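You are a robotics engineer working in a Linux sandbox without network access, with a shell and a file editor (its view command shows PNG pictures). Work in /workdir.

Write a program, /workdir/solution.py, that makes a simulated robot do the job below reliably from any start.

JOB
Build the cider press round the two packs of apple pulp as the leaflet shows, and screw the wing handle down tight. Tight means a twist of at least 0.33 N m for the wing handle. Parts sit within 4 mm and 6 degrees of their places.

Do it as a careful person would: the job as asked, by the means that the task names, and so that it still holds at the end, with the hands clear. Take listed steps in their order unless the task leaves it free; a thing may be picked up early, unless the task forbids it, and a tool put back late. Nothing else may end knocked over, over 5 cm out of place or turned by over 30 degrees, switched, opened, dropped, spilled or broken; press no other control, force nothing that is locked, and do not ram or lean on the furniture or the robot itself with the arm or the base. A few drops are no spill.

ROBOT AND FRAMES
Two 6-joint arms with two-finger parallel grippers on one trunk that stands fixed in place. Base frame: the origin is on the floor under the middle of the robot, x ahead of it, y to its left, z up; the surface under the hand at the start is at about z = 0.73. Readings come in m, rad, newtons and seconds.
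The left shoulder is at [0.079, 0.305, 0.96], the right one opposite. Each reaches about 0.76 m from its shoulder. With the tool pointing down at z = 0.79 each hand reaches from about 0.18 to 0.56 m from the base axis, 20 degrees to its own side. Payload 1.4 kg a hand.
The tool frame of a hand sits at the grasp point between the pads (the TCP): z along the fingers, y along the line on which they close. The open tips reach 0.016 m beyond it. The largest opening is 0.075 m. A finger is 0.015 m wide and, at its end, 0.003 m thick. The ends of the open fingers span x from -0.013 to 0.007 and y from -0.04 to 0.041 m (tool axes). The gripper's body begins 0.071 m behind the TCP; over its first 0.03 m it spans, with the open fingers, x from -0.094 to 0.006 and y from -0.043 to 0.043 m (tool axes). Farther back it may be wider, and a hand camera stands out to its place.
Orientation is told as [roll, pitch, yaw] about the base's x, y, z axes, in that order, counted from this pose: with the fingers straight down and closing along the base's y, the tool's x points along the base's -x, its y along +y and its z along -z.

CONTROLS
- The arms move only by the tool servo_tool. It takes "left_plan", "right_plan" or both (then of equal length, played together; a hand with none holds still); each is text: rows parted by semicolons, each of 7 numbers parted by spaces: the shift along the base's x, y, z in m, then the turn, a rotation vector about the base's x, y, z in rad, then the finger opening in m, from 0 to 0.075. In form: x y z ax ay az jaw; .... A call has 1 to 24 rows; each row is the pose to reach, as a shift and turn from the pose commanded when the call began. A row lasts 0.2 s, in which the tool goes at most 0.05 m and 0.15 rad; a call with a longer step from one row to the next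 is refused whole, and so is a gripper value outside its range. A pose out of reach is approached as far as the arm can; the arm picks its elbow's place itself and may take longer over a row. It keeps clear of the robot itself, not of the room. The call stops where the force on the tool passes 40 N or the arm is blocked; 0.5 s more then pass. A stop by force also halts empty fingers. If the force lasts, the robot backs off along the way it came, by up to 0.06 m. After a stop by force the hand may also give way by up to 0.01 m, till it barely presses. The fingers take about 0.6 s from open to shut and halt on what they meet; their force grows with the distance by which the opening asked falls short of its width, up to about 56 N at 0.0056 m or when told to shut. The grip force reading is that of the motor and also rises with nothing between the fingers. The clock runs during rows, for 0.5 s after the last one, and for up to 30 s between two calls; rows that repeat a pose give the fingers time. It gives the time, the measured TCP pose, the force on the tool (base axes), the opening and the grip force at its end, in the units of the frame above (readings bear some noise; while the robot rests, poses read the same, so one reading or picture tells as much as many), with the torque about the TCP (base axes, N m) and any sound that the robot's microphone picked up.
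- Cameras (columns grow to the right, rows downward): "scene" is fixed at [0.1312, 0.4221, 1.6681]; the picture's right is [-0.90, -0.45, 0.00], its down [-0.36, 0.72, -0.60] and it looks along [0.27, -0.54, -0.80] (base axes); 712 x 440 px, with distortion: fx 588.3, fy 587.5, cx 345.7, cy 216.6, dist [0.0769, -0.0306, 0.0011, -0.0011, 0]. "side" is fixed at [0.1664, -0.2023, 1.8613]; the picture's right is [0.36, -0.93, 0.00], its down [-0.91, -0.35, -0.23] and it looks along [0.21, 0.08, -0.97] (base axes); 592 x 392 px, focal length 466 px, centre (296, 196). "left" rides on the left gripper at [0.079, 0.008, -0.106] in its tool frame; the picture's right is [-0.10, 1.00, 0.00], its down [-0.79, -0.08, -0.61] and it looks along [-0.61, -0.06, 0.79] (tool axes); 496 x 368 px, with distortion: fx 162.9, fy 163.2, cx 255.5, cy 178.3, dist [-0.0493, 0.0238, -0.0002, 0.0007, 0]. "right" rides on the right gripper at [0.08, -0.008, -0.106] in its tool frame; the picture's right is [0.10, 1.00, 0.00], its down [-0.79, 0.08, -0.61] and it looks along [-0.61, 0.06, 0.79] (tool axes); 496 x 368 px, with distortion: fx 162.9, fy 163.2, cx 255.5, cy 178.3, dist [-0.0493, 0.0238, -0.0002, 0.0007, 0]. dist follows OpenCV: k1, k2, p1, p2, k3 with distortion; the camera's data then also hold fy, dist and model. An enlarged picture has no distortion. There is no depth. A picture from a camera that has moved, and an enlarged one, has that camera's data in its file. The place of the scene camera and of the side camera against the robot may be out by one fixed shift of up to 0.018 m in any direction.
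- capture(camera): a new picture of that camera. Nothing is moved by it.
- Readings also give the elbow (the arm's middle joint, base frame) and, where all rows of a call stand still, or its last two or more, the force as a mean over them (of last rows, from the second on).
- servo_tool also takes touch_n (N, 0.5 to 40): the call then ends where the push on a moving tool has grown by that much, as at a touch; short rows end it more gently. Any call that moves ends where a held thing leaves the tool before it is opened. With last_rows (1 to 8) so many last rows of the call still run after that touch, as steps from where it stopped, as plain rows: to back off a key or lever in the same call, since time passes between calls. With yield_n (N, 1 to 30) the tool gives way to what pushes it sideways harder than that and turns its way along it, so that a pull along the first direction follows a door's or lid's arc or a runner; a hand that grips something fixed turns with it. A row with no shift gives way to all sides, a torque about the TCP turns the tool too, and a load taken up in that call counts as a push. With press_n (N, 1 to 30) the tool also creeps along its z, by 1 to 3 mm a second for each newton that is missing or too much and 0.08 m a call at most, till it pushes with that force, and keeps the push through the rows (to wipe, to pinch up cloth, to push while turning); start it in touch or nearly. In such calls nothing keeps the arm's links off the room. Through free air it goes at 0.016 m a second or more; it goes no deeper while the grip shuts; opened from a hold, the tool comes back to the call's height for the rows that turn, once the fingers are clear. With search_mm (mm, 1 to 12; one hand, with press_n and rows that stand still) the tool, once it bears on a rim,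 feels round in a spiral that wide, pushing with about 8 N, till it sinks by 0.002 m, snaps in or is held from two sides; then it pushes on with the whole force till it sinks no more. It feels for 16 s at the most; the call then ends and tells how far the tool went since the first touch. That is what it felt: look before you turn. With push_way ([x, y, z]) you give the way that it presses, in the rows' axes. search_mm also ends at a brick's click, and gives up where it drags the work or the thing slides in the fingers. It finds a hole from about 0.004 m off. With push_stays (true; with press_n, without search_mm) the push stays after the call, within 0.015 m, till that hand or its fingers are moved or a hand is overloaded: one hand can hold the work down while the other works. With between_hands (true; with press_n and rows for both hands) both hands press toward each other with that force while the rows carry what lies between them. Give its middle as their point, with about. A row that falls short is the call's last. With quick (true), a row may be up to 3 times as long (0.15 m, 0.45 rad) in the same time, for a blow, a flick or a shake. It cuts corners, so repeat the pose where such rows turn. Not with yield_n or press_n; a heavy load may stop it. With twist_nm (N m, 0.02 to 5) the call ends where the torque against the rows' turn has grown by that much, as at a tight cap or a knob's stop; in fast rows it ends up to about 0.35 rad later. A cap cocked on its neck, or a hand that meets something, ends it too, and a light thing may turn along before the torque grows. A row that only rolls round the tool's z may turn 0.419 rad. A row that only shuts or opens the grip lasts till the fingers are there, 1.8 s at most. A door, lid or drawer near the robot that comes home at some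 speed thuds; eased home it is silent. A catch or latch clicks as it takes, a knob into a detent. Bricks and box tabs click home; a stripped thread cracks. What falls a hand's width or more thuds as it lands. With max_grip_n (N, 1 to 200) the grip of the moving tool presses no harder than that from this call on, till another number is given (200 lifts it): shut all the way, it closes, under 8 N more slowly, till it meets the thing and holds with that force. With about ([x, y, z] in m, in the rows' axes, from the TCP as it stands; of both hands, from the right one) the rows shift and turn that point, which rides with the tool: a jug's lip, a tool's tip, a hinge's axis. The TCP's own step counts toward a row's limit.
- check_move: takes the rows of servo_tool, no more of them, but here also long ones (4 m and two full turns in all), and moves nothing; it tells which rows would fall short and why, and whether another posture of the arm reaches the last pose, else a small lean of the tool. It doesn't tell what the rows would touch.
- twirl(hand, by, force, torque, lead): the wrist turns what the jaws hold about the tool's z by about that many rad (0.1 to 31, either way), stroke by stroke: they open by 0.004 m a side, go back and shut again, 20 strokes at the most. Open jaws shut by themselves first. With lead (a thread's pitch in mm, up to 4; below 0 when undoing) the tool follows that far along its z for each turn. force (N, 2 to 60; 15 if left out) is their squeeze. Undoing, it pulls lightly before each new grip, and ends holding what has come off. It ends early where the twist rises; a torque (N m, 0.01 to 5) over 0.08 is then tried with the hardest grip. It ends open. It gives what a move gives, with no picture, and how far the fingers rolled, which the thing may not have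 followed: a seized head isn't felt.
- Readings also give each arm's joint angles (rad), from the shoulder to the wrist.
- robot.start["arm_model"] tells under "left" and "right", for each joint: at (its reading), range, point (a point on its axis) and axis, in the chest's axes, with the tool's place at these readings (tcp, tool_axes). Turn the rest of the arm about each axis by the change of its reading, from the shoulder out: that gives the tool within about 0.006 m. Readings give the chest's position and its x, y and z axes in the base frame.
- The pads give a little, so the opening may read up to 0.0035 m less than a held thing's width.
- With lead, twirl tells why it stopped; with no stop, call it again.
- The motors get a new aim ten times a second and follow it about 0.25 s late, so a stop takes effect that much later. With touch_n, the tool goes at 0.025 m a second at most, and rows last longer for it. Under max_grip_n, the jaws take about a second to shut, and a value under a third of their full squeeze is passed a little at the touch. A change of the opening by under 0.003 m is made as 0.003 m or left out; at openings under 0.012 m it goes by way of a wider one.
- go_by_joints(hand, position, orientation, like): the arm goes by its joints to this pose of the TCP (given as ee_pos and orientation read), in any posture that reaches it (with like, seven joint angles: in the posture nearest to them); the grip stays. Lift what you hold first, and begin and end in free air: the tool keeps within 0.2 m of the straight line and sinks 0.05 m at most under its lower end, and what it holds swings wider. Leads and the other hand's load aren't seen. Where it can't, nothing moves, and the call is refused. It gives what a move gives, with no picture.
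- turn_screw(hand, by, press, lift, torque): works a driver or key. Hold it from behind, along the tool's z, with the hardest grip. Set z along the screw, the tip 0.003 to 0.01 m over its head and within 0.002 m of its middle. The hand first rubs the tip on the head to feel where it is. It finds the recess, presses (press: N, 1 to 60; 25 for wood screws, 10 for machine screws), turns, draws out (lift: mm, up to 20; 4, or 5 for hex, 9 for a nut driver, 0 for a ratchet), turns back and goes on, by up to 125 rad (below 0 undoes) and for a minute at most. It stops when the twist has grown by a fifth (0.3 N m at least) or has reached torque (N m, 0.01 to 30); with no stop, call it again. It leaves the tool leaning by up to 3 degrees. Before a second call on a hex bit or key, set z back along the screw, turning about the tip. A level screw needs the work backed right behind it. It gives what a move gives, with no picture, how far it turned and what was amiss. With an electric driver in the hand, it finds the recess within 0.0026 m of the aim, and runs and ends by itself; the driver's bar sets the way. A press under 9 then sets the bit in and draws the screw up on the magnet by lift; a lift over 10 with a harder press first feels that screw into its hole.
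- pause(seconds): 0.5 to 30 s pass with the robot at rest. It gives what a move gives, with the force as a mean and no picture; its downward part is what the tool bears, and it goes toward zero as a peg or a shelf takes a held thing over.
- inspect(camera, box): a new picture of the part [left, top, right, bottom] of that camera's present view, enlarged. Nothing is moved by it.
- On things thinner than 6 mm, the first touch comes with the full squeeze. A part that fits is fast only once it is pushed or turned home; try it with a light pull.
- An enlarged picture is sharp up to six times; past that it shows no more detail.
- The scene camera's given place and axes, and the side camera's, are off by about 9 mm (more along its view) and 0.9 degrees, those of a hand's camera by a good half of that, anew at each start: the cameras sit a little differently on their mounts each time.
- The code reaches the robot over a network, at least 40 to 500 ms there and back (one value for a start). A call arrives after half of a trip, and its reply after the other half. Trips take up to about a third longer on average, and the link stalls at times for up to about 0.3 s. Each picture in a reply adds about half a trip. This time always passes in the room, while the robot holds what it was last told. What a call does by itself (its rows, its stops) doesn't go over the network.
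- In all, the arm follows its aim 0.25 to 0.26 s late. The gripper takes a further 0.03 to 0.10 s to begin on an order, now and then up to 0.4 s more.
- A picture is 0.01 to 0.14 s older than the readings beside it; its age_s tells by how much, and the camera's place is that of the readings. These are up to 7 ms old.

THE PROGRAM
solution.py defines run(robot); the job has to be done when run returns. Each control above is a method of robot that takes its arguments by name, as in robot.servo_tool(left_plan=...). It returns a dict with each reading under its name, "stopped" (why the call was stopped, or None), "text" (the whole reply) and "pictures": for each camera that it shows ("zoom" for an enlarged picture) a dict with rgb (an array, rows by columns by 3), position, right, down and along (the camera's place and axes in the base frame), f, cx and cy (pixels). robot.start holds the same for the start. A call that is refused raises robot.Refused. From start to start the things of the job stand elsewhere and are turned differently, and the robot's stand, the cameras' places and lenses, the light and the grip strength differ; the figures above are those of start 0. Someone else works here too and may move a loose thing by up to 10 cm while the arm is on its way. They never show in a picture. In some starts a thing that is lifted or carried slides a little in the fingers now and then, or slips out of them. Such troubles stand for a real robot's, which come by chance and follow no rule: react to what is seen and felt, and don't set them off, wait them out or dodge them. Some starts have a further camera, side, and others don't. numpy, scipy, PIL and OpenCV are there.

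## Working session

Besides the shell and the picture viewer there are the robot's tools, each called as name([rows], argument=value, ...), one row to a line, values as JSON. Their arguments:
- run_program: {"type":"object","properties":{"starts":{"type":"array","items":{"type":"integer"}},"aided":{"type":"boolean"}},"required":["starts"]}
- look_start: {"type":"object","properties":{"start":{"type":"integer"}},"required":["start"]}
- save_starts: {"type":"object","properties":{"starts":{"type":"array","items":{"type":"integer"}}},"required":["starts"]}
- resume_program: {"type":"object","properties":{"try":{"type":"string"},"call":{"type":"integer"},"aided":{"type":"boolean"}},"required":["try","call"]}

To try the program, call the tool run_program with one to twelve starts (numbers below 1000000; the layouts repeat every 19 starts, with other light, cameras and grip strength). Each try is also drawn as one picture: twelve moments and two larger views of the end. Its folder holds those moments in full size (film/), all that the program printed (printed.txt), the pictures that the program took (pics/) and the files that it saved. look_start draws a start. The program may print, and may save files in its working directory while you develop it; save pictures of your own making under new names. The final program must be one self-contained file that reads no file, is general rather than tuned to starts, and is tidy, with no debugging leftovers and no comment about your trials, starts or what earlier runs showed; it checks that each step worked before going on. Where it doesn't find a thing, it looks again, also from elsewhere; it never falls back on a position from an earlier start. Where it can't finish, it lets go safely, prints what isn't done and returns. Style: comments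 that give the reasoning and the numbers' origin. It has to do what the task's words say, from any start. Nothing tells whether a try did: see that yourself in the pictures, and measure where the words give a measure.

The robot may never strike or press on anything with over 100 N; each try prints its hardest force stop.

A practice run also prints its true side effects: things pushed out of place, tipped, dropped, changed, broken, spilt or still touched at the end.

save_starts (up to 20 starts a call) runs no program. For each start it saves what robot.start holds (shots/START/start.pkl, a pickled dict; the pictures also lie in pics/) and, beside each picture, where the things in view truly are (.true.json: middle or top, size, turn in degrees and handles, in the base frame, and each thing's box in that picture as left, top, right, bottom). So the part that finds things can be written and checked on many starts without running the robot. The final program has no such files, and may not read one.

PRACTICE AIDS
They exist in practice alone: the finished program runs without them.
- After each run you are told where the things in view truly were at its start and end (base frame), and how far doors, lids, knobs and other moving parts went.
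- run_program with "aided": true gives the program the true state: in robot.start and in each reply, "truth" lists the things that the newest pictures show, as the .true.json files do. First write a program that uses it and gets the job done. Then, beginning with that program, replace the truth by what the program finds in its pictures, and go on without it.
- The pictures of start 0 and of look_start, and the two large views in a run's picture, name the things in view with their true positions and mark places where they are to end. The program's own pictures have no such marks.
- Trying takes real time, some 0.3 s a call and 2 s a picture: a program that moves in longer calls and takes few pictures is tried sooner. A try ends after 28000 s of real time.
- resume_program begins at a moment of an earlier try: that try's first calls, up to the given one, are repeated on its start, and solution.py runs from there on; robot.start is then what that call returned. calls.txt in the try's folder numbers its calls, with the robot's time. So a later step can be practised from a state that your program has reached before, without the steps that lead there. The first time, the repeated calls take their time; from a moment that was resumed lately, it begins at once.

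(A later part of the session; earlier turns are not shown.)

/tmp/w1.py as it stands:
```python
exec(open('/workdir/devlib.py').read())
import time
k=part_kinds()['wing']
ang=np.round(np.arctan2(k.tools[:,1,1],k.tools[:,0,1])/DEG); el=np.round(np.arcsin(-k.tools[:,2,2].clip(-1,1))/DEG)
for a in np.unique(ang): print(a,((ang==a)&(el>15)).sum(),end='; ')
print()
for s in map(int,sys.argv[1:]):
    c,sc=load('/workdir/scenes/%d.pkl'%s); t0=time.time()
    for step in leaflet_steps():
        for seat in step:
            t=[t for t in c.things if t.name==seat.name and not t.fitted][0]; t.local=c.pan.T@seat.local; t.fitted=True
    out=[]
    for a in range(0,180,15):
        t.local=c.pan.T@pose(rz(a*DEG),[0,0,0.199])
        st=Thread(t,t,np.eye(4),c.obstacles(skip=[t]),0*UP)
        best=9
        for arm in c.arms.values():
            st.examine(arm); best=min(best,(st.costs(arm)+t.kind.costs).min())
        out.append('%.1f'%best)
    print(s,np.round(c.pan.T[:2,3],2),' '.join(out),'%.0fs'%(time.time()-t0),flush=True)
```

run_program(starts=[0,4,7,15,17,18])

```text
start 0: the program ran to its end; ended at 1095 s after 603 calls; force stops 2, the hardest at 42 N; side effects: none; picture: runs/032_start0/film.png
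truly, at the start (base frame, m): press pan middle [0.519, -0.228, 0.838], turned -84.0 degrees; oak stave middle [0.621, 0.115, 0.796], turned -93.0 degrees; oak stave middle [0.616, 0.026, 0.796], turned -93.0 degrees; oak stave middle [0.566, 0.118, 0.796], turned -93.0 degrees; oak stave middle [0.561, 0.028, 0.796], turned -93.0 degrees; oak stave middle [0.511, 0.121, 0.796], turned -93.0 degrees; oak stave middle [0.506, 0.031, 0.796], turned -93.0 degrees; oak stave middle [0.456, 0.124, 0.796], turned -93.0 degrees; oak stave middle [0.451, 0.034, 0.796], turned -93.0 degrees; pack of apple pulp middle [0.314, 0.134, 0.751], turned 141.0 degrees; half round plate middle [0.463, -0.452, 0.757], turned -90.0 degrees; pack of apple pulp middle [0.309, -0.078, 0.75], turned 132.0 degrees; half round plate middle [0.462, -0.564, 0.757], turned -90.0 degrees; basket hoop middle [0.576, -0.478, 0.759], turned -90.0 degrees; bridge block middle [0.593, -0.591, 0.751], turned -90.0 degrees; thrust collar middle [0.351, -0.62, 0.743], turned -43.0 degrees
truly, at the end (base frame, m): press pan middle [0.519, -0.228, 0.838], turned -84.0 degrees; oak stave middle [0.588, -0.244, 0.818], turned -107.0 degrees; oak stave middle [0.549, -0.166, 0.818], turned 163.0 degrees; oak stave middle [0.477, -0.256, 0.817], turned -62.0 degrees; oak stave middle [0.56, -0.281, 0.817], turned -152.0 degrees; oak stave middle [0.472, -0.209, 0.817], turned -107.0 degrees; oak stave middle [0.514, -0.283, 0.818], turned -17.0 degrees; oak stave middle [0.502, -0.173, 0.817], turned -152.0 degrees; oak stave middle [0.582, -0.196, 0.819], turned 118.0 degrees; pack of apple pulp middle [0.56, -0.223, 0.807], turned -87.0 degrees; half round plate middle [0.463, -0.452, 0.757], turned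 -90.0 degrees; pack of apple pulp middle [0.504, -0.23, 0.807], turned 96.0 degrees; half round plate middle [0.462, -0.564, 0.757], turned -90.0 degrees; basket hoop middle [0.555, -0.259, 0.872], turned -80.0 degrees; bridge block middle [0.593, -0.591, 0.751], turned -90.0 degrees; thrust collar middle [0.351, -0.62, 0.743], turned -43.0 degrees
gave up: a hoop could not be fitted 601

start 4: the program ran to its end; ended at 1927 s after 1195 calls; force stops 0; side effects: none; picture: runs/032_start4/film.png
truly, at the start (base frame, m): press pan middle [0.524, 0.025, 0.838], turned -83.0 degrees; oak stave middle [0.621, 0.383, 0.796], turned -87.0 degrees; oak stave middle [0.625, 0.293, 0.796], turned -87.0 degrees; oak stave middle [0.566, 0.381, 0.796], turned -87.0 degrees; oak stave middle [0.57, 0.291, 0.796], turned -87.0 degrees; oak stave middle [0.511, 0.378, 0.796], turned -87.0 degrees; oak stave middle [0.515, 0.288, 0.796], turned -87.0 degrees; oak stave middle [0.456, 0.376, 0.796], turned -87.0 degrees; oak stave middle [0.46, 0.286, 0.796], turned -87.0 degrees; pack of apple pulp middle [0.38, 0.398, 0.786], turned -140.0 degrees; half round plate middle [0.45, -0.197, 0.757], turned -90.0 degrees; pack of apple pulp middle [0.297, 0.293, 0.75], turned -117.0 degrees; half round plate middle [0.449, -0.309, 0.757], turned -90.0 degrees; basket hoop middle [0.563, -0.223, 0.759], turned -90.0 degrees; bridge block middle [0.58, -0.336, 0.751], turned -90.0 degrees; thrust collar middle [0.34, -0.343, 0.745], turned -164.0 degrees
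truly, at the end (base frame, m): press pan middle [0.524, 0.025, 0.838], turned -83.0 degrees; oak stave middle [0.478, 0.042, 0.817], turned -105.0 degrees; oak stave middle [0.59, 0.056, 0.817], turned 120.0 degrees; oak stave middle [0.567, -0.027, 0.817], turned -151.0 degrees; oak stave middle [0.596, 0.01, 0.817], turned -105.0 degrees; oak stave middle [0.521, -0.033, 0.817], turned 165.0 degrees; oak stave middle [0.507, 0.08, 0.817], turned 30.0 degrees; oak stave middle [0.483, -0.004, 0.817], turned -61.0 degrees; oak stave middle [0.553, 0.085, 0.817], turned -15.0 degrees; pack of apple pulp middle [0.564, 0.031, 0.807], turned -83.0 degrees; half round plate middle [0.506, 0.025, 0.872], turned 96.0 degrees; pack of apple pulp middle [0.509, 0.026, 0.807], turned 98.0 degrees; half round plate middle [0.565, 0.028, 0.872], turned -84.0 degrees; basket hoop middle [0.536, 0.027, 0.881], turned -83.0 degrees; bridge block middle [0.536, 0.027, 0.903], turned -85.0 degrees; thrust collar middle [0.537, 0.027, 0.922], turned -43.0 degrees
done 1193

start 7: the program ran to its end; ended at 1284 s after 839 calls; force stops 0; side effects: none; picture: runs/032_start7/film.png
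truly, at the start (base frame, m): press pan middle [0.461, 0.147, 0.838], turned -83.0 degrees; oak stave middle [0.577, 0.465, 0.796], turned -93.0 degrees; oak stave middle [0.572, 0.375, 0.796], turned -93.0 degrees; oak stave middle [0.522, 0.468, 0.796], turned -93.0 degrees; oak stave middle [0.517, 0.378, 0.796], turned -93.0 degrees; oak stave middle [0.467, 0.471, 0.796], turned -93.0 degrees; oak stave middle [0.462, 0.381, 0.796], turned -93.0 degrees; oak stave middle [0.412, 0.473, 0.796], turned -93.0 degrees; oak stave middle [0.407, 0.384, 0.796], turned -93.0 degrees; pack of apple pulp middle [0.352, 0.488, 0.786], turned -93.0 degrees; half round plate middle [0.406, -0.072, 0.757], turned -85.0 degrees; pack of apple pulp middle [0.269, 0.338, 0.751], turned 152.0 degrees; half round plate middle [0.416, -0.183, 0.757], turned -85.0 degrees; basket hoop middle [0.522, -0.087, 0.759], turned -85.0 degrees; bridge block middle [0.549, -0.198, 0.751], turned -85.0 degrees; thrust collar middle [0.349, -0.184, 0.746], turned -47.0 degrees
truly, at the end (base frame, m): press pan middle [0.461, 0.147, 0.838], turned -83.0 degrees; oak stave middle [0.443, 0.202, 0.817], turned -151.0 degrees; oak stave middle [0.414, 0.165, 0.817], turned 74.0 degrees; oak stave middle [0.503, 0.095, 0.817], turned -151.0 degrees; oak stave middle [0.42, 0.118, 0.817], turned 119.0 degrees; oak stave middle [0.491, 0.207, 0.817], turned -16.0 degrees; oak stave middle [0.527, 0.178, 0.817], turned 119.0 degrees; oak stave middle [0.533, 0.132, 0.817], turned -106.0 degrees; oak stave middle [0.457, 0.089, 0.817], turned 164.0 degrees; pack of apple pulp middle [0.503, 0.152, 0.807], turned -84.0 degrees; half round plate middle [0.501, 0.151, 0.872], turned -84.0 degrees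; pack of apple pulp middle [0.447, 0.146, 0.807], turned 96.0 degrees; half round plate middle [0.445, 0.143, 0.872], turned 96.0 degrees; basket hoop middle [0.473, 0.147, 0.881], turned -83.0 degrees; bridge block middle [0.474, 0.148, 0.903], turned -85.0 degrees; thrust collar middle [0.474, 0.148, 0.922], turned 2.0 degrees
done 837

start 15: the program ran to its end; ended at 1247 s after 792 calls; force stops 0; side effects: none; picture: runs/032_start15/film.png
truly, at the start (base frame, m): press pan middle [0.427, 0.149, 0.838], turned -89.0 degrees; oak stave middle [0.515, 0.475, 0.796], turned -90.0 degrees; oak stave middle [0.515, 0.385, 0.796], turned -90.0 degrees; oak stave middle [0.46, 0.475, 0.796], turned -90.0 degrees; oak stave middle [0.46, 0.385, 0.796], turned -90.0 degrees; oak stave middle [0.405, 0.475, 0.796], turned -90.0 degrees; oak stave middle [0.405, 0.385, 0.796], turned -90.0 degrees; oak stave middle [0.35, 0.475, 0.796], turned -90.0 degrees; oak stave middle [0.35, 0.385, 0.796], turned -90.0 degrees; pack of apple pulp middle [0.289, 0.541, 0.786], turned 72.0 degrees; half round plate middle [0.356, -0.09, 0.757], turned -89.0 degrees; pack of apple pulp middle [0.253, 0.424, 0.786], turned 137.0 degrees; half round plate middle [0.359, -0.202, 0.757], turned -89.0 degrees; basket hoop middle [0.471, -0.113, 0.759], turned -89.0 degrees; bridge block middle [0.49, -0.226, 0.751], turned -89.0 degrees; thrust collar middle [0.288, -0.222, 0.746], turned -89.0 degrees
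truly, at the end (base frame, m): press pan middle [0.427, 0.149, 0.838], turned -89.0 degrees; oak stave middle [0.496, 0.174, 0.817], turned 114.0 degrees; oak stave middle [0.382, 0.172, 0.817], turned 69.0 degrees; oak stave middle [0.497, 0.127, 0.817], turned -111.0 degrees; oak stave middle [0.415, 0.205, 0.817], turned 24.0 degrees; oak stave middle [0.462, 0.207, 0.817], turned -21.0 degrees; oak stave middle [0.384, 0.124, 0.817], turned -66.0 degrees; oak stave middle [0.464, 0.093, 0.817], turned -156.0 degrees; oak stave middle [0.418, 0.092, 0.817], turned 159.0 degrees; pack of apple pulp middle [0.413, 0.146, 0.807], turned 92.0 degrees; half round plate middle [0.468, 0.149, 0.872], turned -89.0 degrees; pack of apple pulp middle [0.466, 0.152, 0.807], turned -89.0 degrees; half round plate middle [0.41, 0.148, 0.872], turned 90.0 degrees; basket hoop middle [0.439, 0.15, 0.881], turned -89.0 degrees; bridge block middle [0.44, 0.149, 0.903], turned -91.0 degrees; thrust collar middle [0.44, 0.148, 0.922], turned 31.0 degrees
done 790

start 17: the program ran to its end; ended at 1529 s after 787 calls; force stops 0; side effects: none; picture: runs/032_start17/film.png
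truly, at the start (base frame, m): press pan middle [0.453, -0.068, 0.838], turned -80.0 degrees; oak stave middle [0.562, 0.293, 0.796], turned -87.0 degrees; oak stave middle [0.567, 0.203, 0.796], turned -87.0 degrees; oak stave middle [0.508, 0.29, 0.796], turned -87.0 degrees; oak stave middle [0.512, 0.2, 0.796], turned -87.0 degrees; oak stave middle [0.453, 0.287, 0.796], turned -87.0 degrees; oak stave middle [0.457, 0.197, 0.796], turned -87.0 degrees; oak stave middle [0.398, 0.284, 0.796], turned -87.0 degrees; oak stave middle [0.402, 0.194, 0.796], turned -87.0 degrees; pack of apple pulp middle [0.302, 0.324, 0.786], turned -44.0 degrees; half round plate middle [0.394, -0.301, 0.757], turned -87.0 degrees; pack of apple pulp middle [0.342, 0.18, 0.786], turned -87.0 degrees; half round plate middle [0.399, -0.413, 0.757], turned -87.0 degrees; basket hoop middle [0.526, -0.302, 0.759], turned 87.0 degrees; bridge block middle [0.531, -0.434, 0.751], turned -87.0 degrees; thrust collar middle [0.305, -0.424, 0.746], turned 126.0 degrees
truly, at the end (base frame, m): press pan middle [0.453, -0.068, 0.838], turned -80.0 degrees; oak stave middle [0.406, -0.052, 0.817], turned -103.0 degrees; oak stave middle [0.517, -0.033, 0.817], turned -58.0 degrees; oak stave middle [0.413, -0.099, 0.817], turned -58.0 degrees; oak stave middle [0.433, -0.014, 0.817], turned 32.0 degrees; oak stave middle [0.525, -0.079, 0.817], turned -103.0 degrees; oak stave middle [0.479, -0.006, 0.817], turned 167.0 degrees; oak stave middle [0.498, -0.118, 0.817], turned -148.0 degrees; oak stave middle [0.451, -0.126, 0.817], turned -13.0 degrees; pack of apple pulp middle [0.44, -0.072, 0.807], turned 100.0 degrees; half round plate middle [0.437, -0.069, 0.872], turned 99.0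 degrees; pack of apple pulp middle [0.492, -0.06, 0.807], turned -77.0 degrees; half round plate middle [0.493, -0.062, 0.872], turned -81.0 degrees; basket hoop middle [0.467, -0.067, 0.881], turned 101.0 degrees; bridge block middle [0.465, -0.065, 0.903], turned -82.0 degrees; thrust collar middle [0.465, -0.065, 0.922], turned -126.0 degrees
done 785

start 18: the program ran to its end; ended at 1797 s after 1064 calls; force stops 0; side effects: none; picture: runs/032_start18/film.png
truly, at the start (base frame, m): press pan middle [0.529, 0.067, 0.838], turned -89.0 degrees; oak stave middle [0.606, 0.441, 0.796], turned -85.0 degrees; oak stave middle [0.614, 0.351, 0.796], turned -85.0 degrees; oak stave middle [0.552, 0.436, 0.796], turned -85.0 degrees; oak stave middle [0.559, 0.346, 0.796], turned -85.0 degrees; oak stave middle [0.497, 0.431, 0.796], turned -85.0 degrees; oak stave middle [0.505, 0.341, 0.796], turned -85.0 degrees; oak stave middle [0.442, 0.426, 0.796], turned -85.0 degrees; oak stave middle [0.45, 0.337, 0.796], turned -85.0 degrees; pack of apple pulp middle [0.39, 0.553, 0.75], turned 177.0 degrees; half round plate middle [0.459, -0.146, 0.757], turned -90.0 degrees; pack of apple pulp middle [0.37, 0.305, 0.786], turned 45.0 degrees; half round plate middle [0.371, -0.169, 0.757], turned -12.0 degrees; basket hoop middle [0.583, -0.157, 0.759], turned 2.0 degrees; bridge block middle [0.589, -0.285, 0.751], turned -90.0 degrees; thrust collar middle [0.455, -0.257, 0.746], turned 68.0 degrees
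truly, at the end (base frame, m): press pan middle [0.529, 0.067, 0.838], turned -89.0 degrees; oak stave middle [0.485, 0.043, 0.817], turned -67.0 degrees; oak stave middle [0.598, 0.092, 0.817], turned 114.0 degrees; oak stave middle [0.566, 0.011, 0.817], turned -157.0 degrees; oak stave middle [0.484, 0.09, 0.817], turned -112.0 degrees; oak stave middle [0.518, 0.124, 0.817], turned -157.0 degrees; oak stave middle [0.564, 0.124, 0.817], turned -21.0 degrees; oak stave middle [0.519, 0.01, 0.817], turned 158.0 degrees; oak stave middle [0.599, 0.044, 0.817], turned -112.0 degrees; pack of apple pulp middle [0.515, 0.067, 0.807], turned 90.0 degrees; half round plate middle [0.512, 0.068, 0.872], turned 90.0 degrees; pack of apple pulp middle [0.57, 0.068, 0.807], turned -91.0 degrees; half round plate middle [0.57, 0.066, 0.872], turned -90.0 degrees; basket hoop middle [0.541, 0.067, 0.881], turned 91.0 degrees; bridge block middle [0.541, 0.067, 0.903], turned -91.0 degrees; thrust collar middle [0.541, 0.068, 0.922], turned 81.0 degrees
done 1062
```

```bash
cd /workdir; W=150 ./lg 032_start0 "PLAN (pack|hoop)|NOT SEATED|SEATED hoop|TROUBLE|>> servo_tool stopped|lower to.*False" | head -60
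```

```text
 57 PLAN pack 0 right w37 z74: [0.31 0.09] e34 o22 d0 c0.1 > [ 0.54 -0.19] e37 o6 d1 c2.9 SEAT 19s
 94 PLAN pack 180 right w37 z74: [ 0.3  -0.12] e21 o6 d0 c0.9 > [ 0.32 -0.28] e45 o22 d1 c1.3 REST 21s
129 NOT SEATED, rests at [ 0.329 -0.307  0.777] up [ 0. -0.  1.]
129 PLAN pack 180 right w38 z84: [ 0.33 -0.32] e82 o22 d0 c0.0 > [ 0.5  -0.21] e82 o12 d1 c0.6 SEAT 3s
332 lower to 10 False off [ 0.5 -1.4 13.1] [-0.67 -0.08  0.22] F [ 0.8 -1.3  3.2] aim-read [ 0.5 -1.7 -2.7] gap 10.0 t 646.4
431    >> servo_tool stopped in row 10 (right hand): the force on the tool passed its limit at 40 N (the readings are from after the stop); the comman
431 TROUBLE the right arm was stopped: stopped in row 10 (right hand): the force on the tool passed it held True gap 9.7 at [0.61  0.112 0.816] t 806.
450 NOT SEATED, rests at [0.45  0.058 0.797] up [ 0. -0.  1.]
480 PLAN hoop 0 right w5 z32: [ 0.57 -0.41] e67 o22 d0 c0.6 > [ 0.52 -0.16] e67 o22 d5 c0.3 SEAT 0s
505 TROUBLE something holds the right hand back held True gap 5.5 at [ 0.53  -0.225  0.905] t 920.1
508    >> servo_tool stopped in row 22 (right hand): the force on the tool passed its limit at 42 N (the readings are from after the stop); the comman
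518 TROUBLE over: same moved [-16.    8.4   6.1] up [-0.27  0.52  0.81]
518 NOT SEATED hoop [ 15.6 -38.7 -11. ] [31.8  16.49  0.4 ] t 968.2
518 PLAN hoop 0 right w5 z32: [ 0.55 -0.33] e27 o22 d0 c0.1 > [ 0.53 -0.29] e15 o22 d1 c0.1 SEAT 0s
526 TROUBLE something holds the right hand back held False gap 27.5 at [ 0.549 -0.263  0.87 ] t 986.0
529 NOT SEATED hoop [-17.7  36.3  -9.1] [-31.85 -17.56   2.72] t 987.8
529 PLAN hoop 0 right w5 z32: [ 0.55 -0.32] e28 o22 d0 c0.1 > [ 0.53 -0.29] e15 o22 d1 c0.1 SEAT 0s
535 TROUBLE something holds the right hand back held False gap 27.5 at [ 0.551 -0.261  0.871] t 998.3
538 NOT SEATED hoop [-19.6  34.1  -8.9] [-33.34 -19.26   4.73] t 1000.1
538 PLAN hoop 0 right w5 z32: [ 0.56 -0.32] e28 o22 d0 c0.1 > [ 0.53 -0.29] e15 o22 d1 c0.1 SEAT 0s
544 TROUBLE something holds the right hand back held False gap 27.5 at [ 0.552 -0.258  0.872] t 1010.3
547 NOT SEATED hoop [-19.9  33.7  -8.8] [-33.5  -18.79   6.98] t 1012.2
547 PLAN hoop 0 right w5 z32: [ 0.56 -0.32] e43 o22 d0 c0.6 > [ 0.53 -0.29] e37 o22 d5 c0.3 SEAT 0s
553 TROUBLE something holds the right hand back held False gap 27.5 at [ 0.552 -0.259  0.872] t 1023.0
556 NOT SEATED hoop [-19.7  33.   -8.6] [-34.78 -19.94   6.61] t 1024.8
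556 PLAN hoop 0 right w5 z32: [ 0.56 -0.32] e28 o22 d0 c0.1 > [ 0.53 -0.29] e15 o22 d1 c0.1 SEAT 0s
562 TROUBLE something holds the right hand back held False gap 27.5 at [ 0.552 -0.258  0.872] t 1035.2
565 NOT SEATED hoop [-20.2  33.3  -8.2] [-33.42 -18.74   7.24] t 1037.1
565 PLAN hoop 0 right w5 z32: [ 0.56 -0.32] e43 o22 d0 c0.6 > [ 0.53 -0.29] e37 o22 d5 c0.3 SEAT 0s
571 TROUBLE something holds the right hand back held False gap 27.5 at [ 0.552 -0.258  0.872] t 1047.5
574 NOT SEATED hoop [-19.6  32.2  -8.3] [-36.18 -20.42   8.18] t 1049.3
574 PLAN hoop 0 right w5 z32: [ 0.56 -0.32] e27 o22 d0 c0.1 > [ 0.53 -0.29] e15 o22 d1 c0.1 SEAT 0s
580 TROUBLE something holds the right hand back held False gap 27.5 at [ 0.552 -0.257  0.872] t 1059.8
583 NOT SEATED hoop [-21.4  33.4  -8.8] [-33.65 -18.99   8.77] t 1061.6
583 PLAN hoop 0 right w5 z32: [ 0.56 -0.32] e43 o22 d0 c0.6 > [ 0.53 -0.29] e37 o22 d5 c0.3 SEAT 0s
589 TROUBLE something holds the right hand back held False gap 27.5 at [ 0.553 -0.258  0.872] t 1072.8
592 NOT SEATED hoop [-20.1  33.   -8.8] [-35.13 -19.55   8.31] t 1074.7
592 PLAN hoop 0 right w5 z32: [ 0.56 -0.32] e27 o22 d0 c0.1 > [ 0.53 -0.29] e15 o22 d1 c0.1 SEAT 0s
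598 TROUBLE something holds the right hand back held False gap 27.5 at [ 0.553 -0.257  0.872] t 1085.1
601 NOT SEATED hoop [-20.4  33.8  -9.1] [-33.63 -18.63   8.9 ] t 1086.9
601 TROUBLE, giving up Traceback (most recent call last):
```

```bash
cd /workdir && for s in 4 7 15 17 18; do echo "== $s"; W=130 ./lg 032_start$s "righting|NOT SEATED [a-z]|TROUBLE|WING tight|WING cranked" | cut -c1-130; done
```

```text
== 4
129 PLAN righting left skew -29.29 run -0.6 False [-0.05 -0.25 -0.97]
143 PLAN righting left skew -4.44 run 0.0 False [ 0.  0. -1.]
154 PLAN righting left skew -0.07 run 0.1 True [ 0.  0. -1.]
180 TROUBLE over: found anew moved [-61.3  -3.3 -35.2] up [1.   0.   0.01]
180 PLAN righting left skew 0.36 run 3.8 True [ 0.  0. -1.]
206 TROUBLE over: found anew moved [-62.3  -4.3 -35.1] up [ 1. -0.  0.]
206 PLAN righting left skew 0.2 run 4.6 True [ 0.  0. -1.]
230 TROUBLE over: found anew moved [-59.3  -4.3 -34.6] up [ 1.    0.01 -0.  ]
230 PLAN righting left skew 0.4 run 1.2 True [ 0.  0. -1.]
538 TROUBLE the stave is not where it was held False gap 33.0 at [0.47  0.281 0.796] t 902.3
616 TROUBLE over: found anew moved [-1.4 -1.1 -0.1] up [-0.09  0.    1.  ]
732 TROUBLE the stave won't go home held True gap 41.2 at [0.464 0.282 0.822] t 1225.0
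995 TROUBLE the collar is not where it was held False gap 58.4 at [ 0.338 -0.338  0.743] t 1602.5
1011 TROUBLE over: found anew moved [-32.5 -51.2  -7.8] up [0.   0.01 1.  ]
1093 WING cranked, stopped False expect yaw 118
1104 WING cranked, stopped False expect yaw 149
1127 WING cranked, stopped True expect yaw -94
1145 WING tight False
1165 WING cranked, stopped True expect yaw 130
1189 WING tight True
== 7
151 NOT SEATED pack [ 3.6 -2.9 -0.6] [ 0.31 -0.53 -0.32] t 290.1
548 TROUBLE the plate is not where it was held False gap 37.4 at [ 0.423 -0.194  0.757] t 857.7
564 TROUBLE over: found anew moved [29.7 89.2 -0.2] up [ 0.01 -0.01  1.  ]
780 WING cranked, stopped False expect yaw -101
808 WING cranked, stopped True expect yaw 90
833 WING tight True
== 15
 95 TROUBLE the left arm was stopped: stopped in row 6 (left hand): the held thing left the tool; the  held True gap 0.0 at [0.286
109 TROUBLE over: found anew moved [-55.5  50.  -64.4] up [-0.99  0.16  0.  ]
195 TROUBLE the left arm was stopped: stopped in row 7 (left hand): the held thing left the tool; the  held True gap 0.0 at [0.351
211 TROUBLE over: found anew moved [ -0.4  -1.6 -34.8] up [-0.  0.  1.]
704 TROUBLE something holds the right hand back held True gap 17.7 at [0.439 0.151 0.96 ] t 1097.2
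734 WING cranked, stopped False expect yaw 12
761 WING cranked, stopped True expect yaw 131
786 WING tight True
== 17
730 WING cranked, stopped False expect yaw 124
756 WING cranked, stopped True expect yaw -92
781 WING tight True
== 18
 89 PLAN righting left skew -7.37 run 8.6 False [ 0.  0. -1.]
101 PLAN righting left skew -3.65 run -0.4 True [ 0.28 -0.39 -0.88]
125 TROUBLE over: found anew moved [ -2.8  56.2 -35.3] up [ 1.    0.02 -0.  ]
125 PLAN righting left skew 0.11 run -0.2 True [ 0.3  -0.38 -0.88]
148 TROUBLE over: found anew moved [ -5.7  58.9 -34.8] up [1.   0.01 0.  ]
148 PLAN righting left skew -0.1 run 1.1 True [ 0.3  -0.38 -0.88]
172 TROUBLE over: found anew moved [ -7.   59.2 -35.1] up [1. 0. 0.]
172 PLAN righting left skew 0.13 run 1.8 True [ 0.02 -0.21 -0.98]
195 TROUBLE over: found anew moved [ -7.5  57.3 -35.1] up [ 1.    0.01 -0.  ]
195 PLAN righting left skew 0.42 run 1.5 True [ 0.02 -0.21 -0.98]
578 TROUBLE the stave won't go home held True gap 9.9 at [0.59  0.096 0.841] t 993.5
1003 WING cranked, stopped False expect yaw -90
1030 WING cranked, stopped True expect yaw 79
1058 WING tight True
```

```bash
cd /workdir && wc -l src/*.py && cat mk.sh && cat lg && cat exp/wbase.py && cat exp/w1.py
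```

```text
   120 src/a_geom.py
    80 src/b_kin.py
   207 src/c_shape.py
    88 src/d_view.py
   243 src/e_parts.py
   111 src/f_belief.py
   205 src/g_arm.py
   141 src/h_sight.py
   200 src/i_cell.py
   150 src/j_route.py
   316 src/k_find.py
   311 src/l_plan.py
    78 src/l_tip.py
   267 src/m_work.py
   162 src/n_wing.py
    32 src/z_job.py
  2711 total
#!/bin/bash
# mk.sh exp/eX.py : development build ; mk.sh final : the real thing
cd /workdir
if [ "$1" = final ]; then cat src/*.py > solution.py; else cat src/*.py exp/dev.py exp/wbase.py "$@" > solution.py; fi
python3 -m py_compile solution.py
#!/bin/bash
# lg RUN [pattern]: condensed log
f=$(ls -d /workdir/runs/$1* | head -1)/log.txt
grep -E "${2:-PLAN|SEATED|BAD|REVISED|False|>>|Trouble|Lost|Error|TROUBLE|WING}" $f | cut -c1-${W:-165}
def desc(c):
    T=c.T@c.grip; return '%s e%d o%d d%d c%.1f'%(np.round(T[:2,3],2),math.asin(min(1,-T[2,2]))/DEG,(c.opening-c.width)*1000,c.drop*1000,c.cost)
def state(call,tag):
    th=call.station.thing; arm=call.arm; R=call.T[:3,:3]; foot=th.shape.middle*[1,1,0]
    log(tag,'off',mm((apply(th.T,foot)-apply(call.T,foot))@R),dg(gap(call.T,th.T)[1]@R),'F',arm.force,'aim-read',mm(gap(arm.reading,arm.aim)[0]),'gap',mm(arm.opening),'t',REC.last['time_s'])
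def wrap_method(cls,name,before=None,after=None):
    f=getattr(cls,name)
    def g(self,*a,**k):
        if before: before(self,*a,**k)
        r=f(self,*a,**k)
        if after: after(r,self,*a,**k)
        return r
    setattr(cls,name,g)
_plan=plan
def plan(cell,things,seat):
    t=time.process_time(); a,b=_plan(cell,things,seat)
    log('PLAN',seat.name,int(yaw_of(seat.local)/DEG),'%s w%d z%d: %s > %s %s'%(a.arm.hand,a.width*1000,1000*apply(a.grip,[0,0,.006])[2],desc(a),desc(b),'SEAT' if b.station.seat else 'REST'),'%.0fs'%(time.process_time()-t)); return a,b
def _taken(r,w,call):
    arm=call.arm; log('taken gap',mm(arm.opening),'width',mm(call.width),'F',arm.force,'aim-read',mm(gap(arm.reading,arm.aim)[0]),'grip',REC.last[arm.hand+'_grasp_force'])
wrap_method(Worker,'take',after=_taken)
def _inhand(r,w,call,*a):
    d,t=gap(np.eye(4),call.arm.held.local@call.grip); log('in hand',mm(d),dg(t),'' if r is call else 'REVISED '+desc(r)); state(r,'  ')
wrap_method(Worker,'in_hand',after=_inhand)
wrap_method(Worker,'lower',before=lambda w,call,h: state(call,'lower from'),after=lambda r,w,call,h: state(call,'lower to %.0f %s'%(h*1000,r)))
def _seated(r,w,th,seat):
    P=w.cell.pan.T@seat.local; P=min([P@T for T in th.kind.turns],key=lambda T:norm(gap(T,th.T)[1]))
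    if norm(P[:3,3]-th.T[:3,3])<0.05: log('SEATED' if r else 'NOT SEATED',th.name,mm((th.middle-apply(P,th.shape.middle))@P[:3,:3]),dg(gap(P,th.T)[1]@P[:3,:3]),'t',REC.last['time_s'])
    else: log('NOT SEATED, rests at',np.round(th.middle,3),'up',np.round(th.T[2,:3],2))
wrap_method(Worker,'seated',after=_seated)
_ex=Scout.examine
def examine(self,*a):
    t=Cell.track; Cell.track=_track
    try: return _ex(self,*a)
    finally: Cell.track=t
Scout.examine=examine
def resume():
    import glob
    run,n=open('/workdir/resume.txt').read().split(); REC.n=int(n)
    return load(glob.glob('/workdir/runs/%s*/ck%s.pkl'%(run,n))[0])
def begin(robot):
    if robot.start['time_s']>0: return resume()
    c=Cell(robot); sc=Scout(c); sc.set_out(); return Worker(c,sc),leaflet_steps()
def checkpoint(w,steps): save('ck%d.pkl'%REC.n,(w,steps),w.cell); log('CHECKPOINT')

wrap_method(Worker,'recover',before=lambda w,arm,thing: log('TROUBLE',str(sys.exc_info()[1])[:90],'held',bool(arm.held),'gap',mm(arm.opening),'at',np.round(thing.middle,3),'t',REC.last['time_s']))
_where=Worker.whereabouts
def whereabouts(self,thing):
    was=thing.middle; r=_where(self,thing)
    if r is not thing or norm(r.middle-was)>0.006: log('TROUBLE over:','same' if r is thing else 'found anew','moved',mm(r.middle-was),'up',np.round(r.T[2,:3],2))
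    return r
Worker.whereabouts=whereabouts
_br=best_righting
def best_righting(cell,pack):
    way,arm,R=r=_br(cell,pack); log('PLAN righting',arm.hand,'skew',dg(way.skew),'run',mm(way.run),way.square,np.round(R[:,2],2)); return r
_WATCH=[]
def _moved(r,arm,*a):
    if _WATCH:
        tip=apply(arm.T,Handle.TIP)-_WATCH[0].wing.T[:3,3]; a=math.atan2(tip[1],tip[0])
        log('wing push at %.0f r %.1f z %.1f'%(a/DEG,1000*norm(tip[:2]),1000*tip[2]),'F',np.round(arm.force@rz(a),1))
wrap_method(Arm,'move',after=_moved)
for _n in ('crank','tighten'): wrap_method(Handle,_n,before=lambda h,*a:_WATCH.append(h),after=lambda r,h,*a:_WATCH.clear())
wrap_method(Handle,'choose_push',after=lambda r,h: log('WING push',r[0].hand,np.round(r[1][:3,2],2),np.round(r[1][:3,0],2),'point',mm(r[2]),'dir',np.round(-r[3][:2,1],2)))
def _located(r,h):
    L=inv(h.cell.pan.T)@h.wing.T; log('WING at',mm(L[:3,3]),'yaw %.0f tilt %.1f gap %.1f'%(yaw_of(h.wing.T)/DEG,tilt_of(L)/DEG,1000*h.gap()),'pan',mm(h.cell.pan.T[:2,3]),dg(yaw_of(h.cell.pan.T)))
wrap_method(Handle,'locate',after=_located)
wrap_method(Handle,'choose_round',after=lambda r,h,z: log('WING round',r[0].hand,dg(r[1:3])))
wrap_method(Handle,'crank',after=lambda r,h,*a: log('WING cranked, stopped',r,'expect yaw %.0f'%(yaw_of(h.wing.T)/DEG)))
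wrap_method(Handle,'tighten',after=lambda r,h: log('WING tight',r))
wrap_method(Worker,'start_thread',after=lambda r,w,call: log('WING started',mm((inv(w.cell.pan.T)@call.arm.held.T)[:3,3]),'stroke',dg(gap(call.arm.held.T,call.T)[1][2])))
def main(robot,s):
    w,steps=begin(robot)
    try:
        while steps:
            if steps[0][0].name=='stave' and len(steps[0])==8: steps[0]=stave_order(w.cell,steps[0])
            checkpoint(w,steps)
            w.fill(steps[0][0])
            steps[0].pop(0)
            if not steps[0]: steps.pop(0)
        checkpoint(w,steps)
        h=Handle(w,[t for t in w.cell.things if t.name=='wing'][0])
        _t=h.tighten
        def tighten(): checkpoint(w,steps); return _t()
        h.tighten=tighten
        h.screw_down(); print('done',REC.n)
    except Trouble as e:
        log('TROUBLE, giving up',traceback.format_exc()[-700:]); print('gave up:',e,REC.n); checkpoint(w,steps)
    stand_clear(w)
```

```bash
cd /workdir && cat src/m_work.py
```

```text
# ------------------------------------------------------------------ handling
WEIGHTS = {"pack": 2.7, "stave": 0.4, "hoop": 2.0, "plate": 0.5, "block": 0.6, "collar": 0.5, "wing": 1.0}    # N


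def support(fits):
    """The share of good ones among the fits; one that saw little of the thing counts less."""
    return np.average([0] + [fit.good for fit in fits], weights=[0.1] + [min(fit.stretches, 20) for fit in fits])


class Worker:
    """Takes, carries and seats parts."""

    def __init__(self, cell, scout):
        self.cell, self.scout, self.width = cell, scout, 0.0

    def shows(self, thing, base, point, enough, wider=False):
        """Measure a thing against `base`; returns whether it shows where it should, or with `wider` near there."""
        if (there := support(self.cell.measure(thing, base, point, enough)) > 0.45) or not wider:
            return there
        thing.loosen(spread6(6, 8), pose(None, thing.middle))
        pts = thing.middle + 1.4 * (apply(thing.T, thing.shape.points) - thing.middle)
        with self.cell.all_views(pts, [base] * isinstance(base, Thing)) as shots:
            return support(self.cell.reconcile(thing, shots)) > 0.55

    def make_room(self, arm, postures, pts):
        """Have the other arm out of the way of an arm's postures, with its camera on the points."""
        cell, other = self.cell, self.cell.other(arm)
        shun = [(shape, T) for shape, poses in arm.bodies(postures, np.full(len(postures), 0.075)) for T in poses]
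        frames = other.stand @ links(other.hand, other.q[None])
        if (other.room(other.q[None], 0.075, shun, 0.03)[0] < 0.03 or shadow(cell, frames, pts)[0] > 0.2
                or sight(cell.cameras[other.hand], frames, pts)[0].min() == 0):
            park(cell, other, pts, shun)

    def set_fingers(self, arm, opening):
        """Change the opening, first drawing the hand away if the fingers would sweep over something."""
        if abs(arm.opening - opening) < 0.002:
            return
        sweep = np.linspace(arm.opening, opening, 4)
        for back, up in ((0, 0), (0, 0.03), (0.03, 0.03), (0, 0.06), (0.05, 0.06), (0.08, 0.1)):
            T = shifted(arm.T, [-back, 0, up])
            q, reserve = arm.solve(T)
            if reserve > 0.02 and arm.room(np.tile(q, (4, 1)), sweep, self.cell.obstacles(arm), 0.006).min() >= 0.006:
                if up:
                    travel(self.cell, arm, T)
                break
        arm.fingers(opening)

    def holds(self, arm):
        # The pads give by up to 3.5 mm, and packs are lumpy.
        return max(self.width - 0.008, 0.3 * self.width) < arm.opening < self.width + 0.005

    def grasp(self, call):
        """Close the fingers on a part."""
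        arm, thing, grip = call.arm, call.station.thing, call.grip
        thing.relabel(call.turn)
        self.set_fingers(arm, call.opening)
        travel(self.cell, arm, shifted(thing.T @ grip, call.off))
        for share, within in ((0.45, 0.002), (0, 0.0012)):
            thing.loosen(spread6([1.5, 1.5, 0.3], [0.3, 0.3, 1.5]), pose(None, thing.middle))
            if not self.shows(thing, arm, grip[:3, 3], within):
                raise Trouble(f"the {thing.name} is not where it was")
            arm.settle(shifted(thing.T @ grip, share * call.off), within)
        self.width = call.width
        arm.fingers(0)
        if not self.holds(arm):
            arm.fingers(call.opening)
            arm.line(shifted(arm.T, call.off))
            raise Trouble(f"the fingers have missed the {thing.name}")

    def take(self, call):
        cell, arm, thing, grip = self.cell, call.arm, call.station.thing, call.grip
        self.grasp(call)
        # Closing, the pads have centred the part and turned it flat against them, unless they meet it aslant.
        thing.attach(arm)
        thing.loosen(spread6([1, 4, 1], [4, 2, 4]), arm.T)
        A, rough, aslant = adjoint(inv(grip)), 1 + 1000 * thing.kind.rough, np.abs(grip[:3, 1]).max() < 0.99
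        firm = 1 / spread6([4, 0.4 * rough, 4], np.array([0.6 * rough, 6, 0.6 * rough]) + 4 * aslant) ** 2
        cell.belief.fuse(thing, arm, inv(grip), A.T @ np.diag(firm) @ A)
        arm.held, arm.load = thing, (WEIGHTS[thing.name], apply(thing.local, thing.shape.middle))
        arm.line(shifted(arm.T, call.station.lift), 0.008)

    def in_hand(self, call, base, enough):
        """Measure the held part against `base`; returns the call as it suits the way the part now sits."""
        arm, thing = call.arm, call.arm.held
        # It may have slid between the pads, or turned about the line on which they close.
        thing.loosen(spread6([1.5, 0.1, 1.5], [0.3, 2, 0.3]), arm.T)
        if not (self.holds(arm) and self.shows(thing, base, thing.shape.middle * [1, 1, 0], enough, wider=True)):
            raise Trouble(f"the {thing.name} is not in the fingers as it was")
        shift, turn = gap(inv(thing.local), call.grip)
        if norm(shift) > 0.003 or norm(turn) > 3 * DEG:
            call = call.station.as_held(arm)
        if call is None:
            raise Trouble(f"the {thing.name} has shifted too far in the fingers")
        return call

    def carry(self, call):
        """Bring the held part over its place."""
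        call = self.in_hand(call, call.arm, 0.002)
        travel(self.cell, call.arm, call.tool(call.station.lift))
        return self.in_hand(call, call.station.base, 0.001)

    def lower(self, call, height):
        """Lower the held part to `height` over its place, shaking it a little if it catches; returns if it got there."""
        arm = call.arm
        for radius in (0, 0, 0.0015, 0.003):
            if call.height() < height + 0.002:
                return True
            # The joints' friction holds the hand back by some millimetres, so it is asked to go deeper each time.
            aim = arm.aim_for(call.tool(height * UP)) if call.height() > height + 0.008 else shifted(arm.aim, -0.003 * UP)
            circle = [shifted(aim, radius * rz(a)[:, 0]) for a in np.arange(9) * math.pi / 4] if radius else []
            arm.move([*circle, aim], 0.004)
        return call.height() < height + 0.002

    def put(self, call, careful=True):
        """Set the held part down in its place, and let go; with care, only as long as it shows in the fingers."""
        arm, thing, seat = call.arm, call.arm.held, call.station.seat
        foot, entry = thing.shape.middle * [1, 1, 0], max(call.station.entry, call.drop)
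        for _ in range(4):
            arm.settle(call.tool((entry + 0.006) * UP), 0.0012, apply(thing.local, foot))
            with contextlib.suppress(*[Trouble] * (not careful)):
                call = self.in_hand(call, call.station.base, 0.0005 if call.station.entry else 0.0015)
            arm.settle(call.tool((entry + 0.004) * UP), 0.0007, apply(thing.local, foot))
            if self.lower(call, max(entry - 0.007, call.drop - 0.001)) and self.lower(call, call.drop - 0.001):
                if seat and seat.name == "wing":
                    self.start_thread(call)
                return self.let_go(call)
            arm.line(call.tool((entry + 0.008) * UP), 0.008)
        raise Trouble(f"the {thing.name} won't go home")

    def start_thread(self, call):
        """Press the held wing handle on the spindle, and turn it by up to a quarter so that the thread takes."""
        arm, hub = call.arm, apply(call.arm.held.local, [0, 0, 0])
        stroke = screwed(arm.T, self.cell.pan.T[:3, 3], np.arange(0, 91, 5) * DEG)
        q, reserve = arm.solve(stroke)
        free = (reserve > STRETCH) & (arm.room(q, call.opening, self.cell.obstacles(arm), 0.004) > 0.002)
        stroke = stroke[:1 + np.cumprod(free[1:]).sum()]
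        for tools in (stroke[:1], stroke):
            arm.move([arm.aim_for(T, -5 * UP, hub) for T in tools], 0.012)
        arm.move([arm.aim_for(arm.T)], 0.004)
        call.off = stroke[-1, :3, :3] @ stroke[0, :3, :3].T @ call.off

    def let_go(self, call):
        arm, thing = call.arm, call.arm.held
        # Relieved of the weight, the arm would spring up.
        before = arm.aim_for(arm.T)
        arm.load = 0.0, np.zeros(3)
        arm.move([arm.aim_for(arm.T) @ inv(before) @ arm.aim], 0.008)
        fall = call.height()
        arm.release()
        thing.local = shifted(thing.T, -fall * UP)
        thing.loosen(spread6(1.5, 1.5))
        arm.fingers(call.opening)
        arm.retrim()
        arm.line(shifted(arm.T, call.off), 0.01)

    def seated(self, thing, seat):
        """Whether a part is within the 4 mm and 6 degrees that the job allows, less what the cameras may be out."""
        place = self.cell.pan.T @ seat.local
        if seat.name in ("collar", "wing"):
            turn = tilt_of(thing.T)
        else:
            turn = min(norm(gap(place @ T, thing.T)[1]) for T in thing.kind.turns)
        return norm(thing.middle - apply(place, thing.shape.middle)) < 0.0038 and turn < 5 * DEG

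    def set_down(self, arm):
        """Get rid of the held part at a free place: upright if the grip allows, else just as it is held."""
        cell, thing = self.cell, arm.held
        for up, drops in ((UP, (0.001, 0.005)), (thing.T[2, :3], (0.002, 0.01, 0.025))):
            calls = [station.as_held(arm) for station in rests(cell, thing, cell.obstacles(), up, drops)]
            for call in sorted(filter(None, calls), key=lambda call: call.cost)[:3]:
                with contextlib.suppress(Trouble):
                    if arm.held and self.holds(arm):
                        travel(cell, arm, call.tool(call.station.lift))
                        self.put(call, careful=False)
            if not (arm.held and self.holds(arm)):
                return
        # With no way to a free place, it is left on whatever is right below.
        q, reserve = arm.solve(tools := shifted(arm.T, np.outer(np.arange(0, -0.3, -0.003), UP)))
        free = (reserve > 0.02) & (arm.room(q, arm.opening, cell.obstacles(arm), 0.002, (thing.shape, thing.local)) > 0.001)
        with contextlib.suppress(Trouble):
            arm.line(tools[np.cumprod(free[1:]).sum()], 0.008)
        arm.fingers(arm.opening + 0.012)

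    def withdraw(self, arm):
        """Raise the hand over all that may stand on the table."""
        up = max(0.04, TABLE_Z + 0.16 - arm.T[2, 3])
        for back in (0, 0.04, 0.08, 0.12, -0.04):
            with contextlib.suppress(Trouble):
                return travel(self.cell, arm, shifted(arm.T, [-back, 0, up]))

    def whereabouts(self, thing):
        """Look at a part that has been let go, and search for it if it isn't there; returns the part."""
        cell = self.cell
        # The pan stands loose, and may have been nudged.
        cell.pan.loosen(spread6([0.3, 0.3, 0], [0, 0, 0.15]))
        if self.shows(thing, cell.pan, thing.shape.middle, 0.0007, wider=True):
            return thing
        # It may be anywhere within 10 cm and more, so the hands keep over that ground.
        spot = np.r_[thing.middle[:2], TABLE_Z]
        cell.forget(thing)
        cell.fixtures.append((box_shape(-0.14, 0.14, -0.14, 0.14, 0, 0.12, step=0.1), pose(None, spot)))
        try:
            return self.scout.find([thing.name], spot)[0]
        finally:
            del cell.fixtures[-1]

    def recover(self, arm, thing):
        """After a mishap, empty the hand and draw it away."""
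        if arm.held and self.holds(arm):
            self.set_down(arm)
        arm.release()
        self.withdraw(arm)
        thing.loosen(spread6(1.5, 1.5))

    def move_on(self, things, seat):
        """Take one of the things a leg on its way to a seat; returns it."""
        first, second = plan(self.cell, things, seat)
        arm, thing, ends = first.arm, first.station.thing, [first.postures(), second.postures()]
        try:
            self.make_room(arm, np.vstack([*ends, np.linspace(ends[0][1], ends[1][1], 6)]), apply(second.T, thing.shape.corners))
            self.take(first)
            self.put(self.carry(second))
        except Trouble:
            thing.kind.mistrust(first.grip)
            self.recover(arm, thing)
        return thing

    def stand_up(self, pack):
        """Give a pack on its flat side the next of the pushes that stand it up; returns it."""
        cell = self.cell
        way, arm, R = best_righting(cell, pack)
        tools, board = way.tools(R), way.board
        try:
            self.make_room(arm, arm.solve(tools)[0], apply(pack.T, pack.shape.corners))
            self.set_fingers(arm, 0)
            travel(cell, arm, shifted(tools[0], 0.03 * UP))
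            if not self.shows(pack, arm, way.spot, 0.002) or norm(pack.middle - apply(way.course[0], pack.shape.middle)) > 0.004:
                return pack
            arm.settle(tools[0], 0.002)
            pack.reset(None, way.poses[-1], spread6(3, 3))
            arm.move([arm.aim_for(T, force, way.tip(R)) for T, force in zip(tools[1:], way.forces())], 0.004)
            arm.line(tools[-1], 0.008)
        except Trouble:
            pack.loosen(spread6(3, 3))
        self.withdraw(arm)
        # The board is loose, and may have slid a little with all that stands on it.
        for thing in cell.things:
            if thing not in (pack, board) and (np.abs(apply(inv(board.T), thing.middle)) < board.shape.high)[:2].all():
                thing.attach(board)
        board.loosen(spread6([3, 3, 0], [0, 0, 1]))
        cell.measure(board, cell.pan, board.shape.middle, 0.002)
        return pack

    def fill(self, seat):
        """Bring a part to a seat, by as many legs and tries as it takes; returns the part."""
        things = [t for t in self.cell.things if t.name == seat.name and not t.fitted]
        for _ in range(10):
            handy = [t for t in things if not on_flat_side(t)]
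            thing = self.whereabouts(self.move_on(handy, seat) if handy else self.stand_up(things[0]))
            if self.seated(thing, seat):
                thing.fitted = True
                thing.attach(self.cell.pan)
                return thing
            things = [thing]
        raise Trouble(f"a {seat.name} could not be fitted")
```

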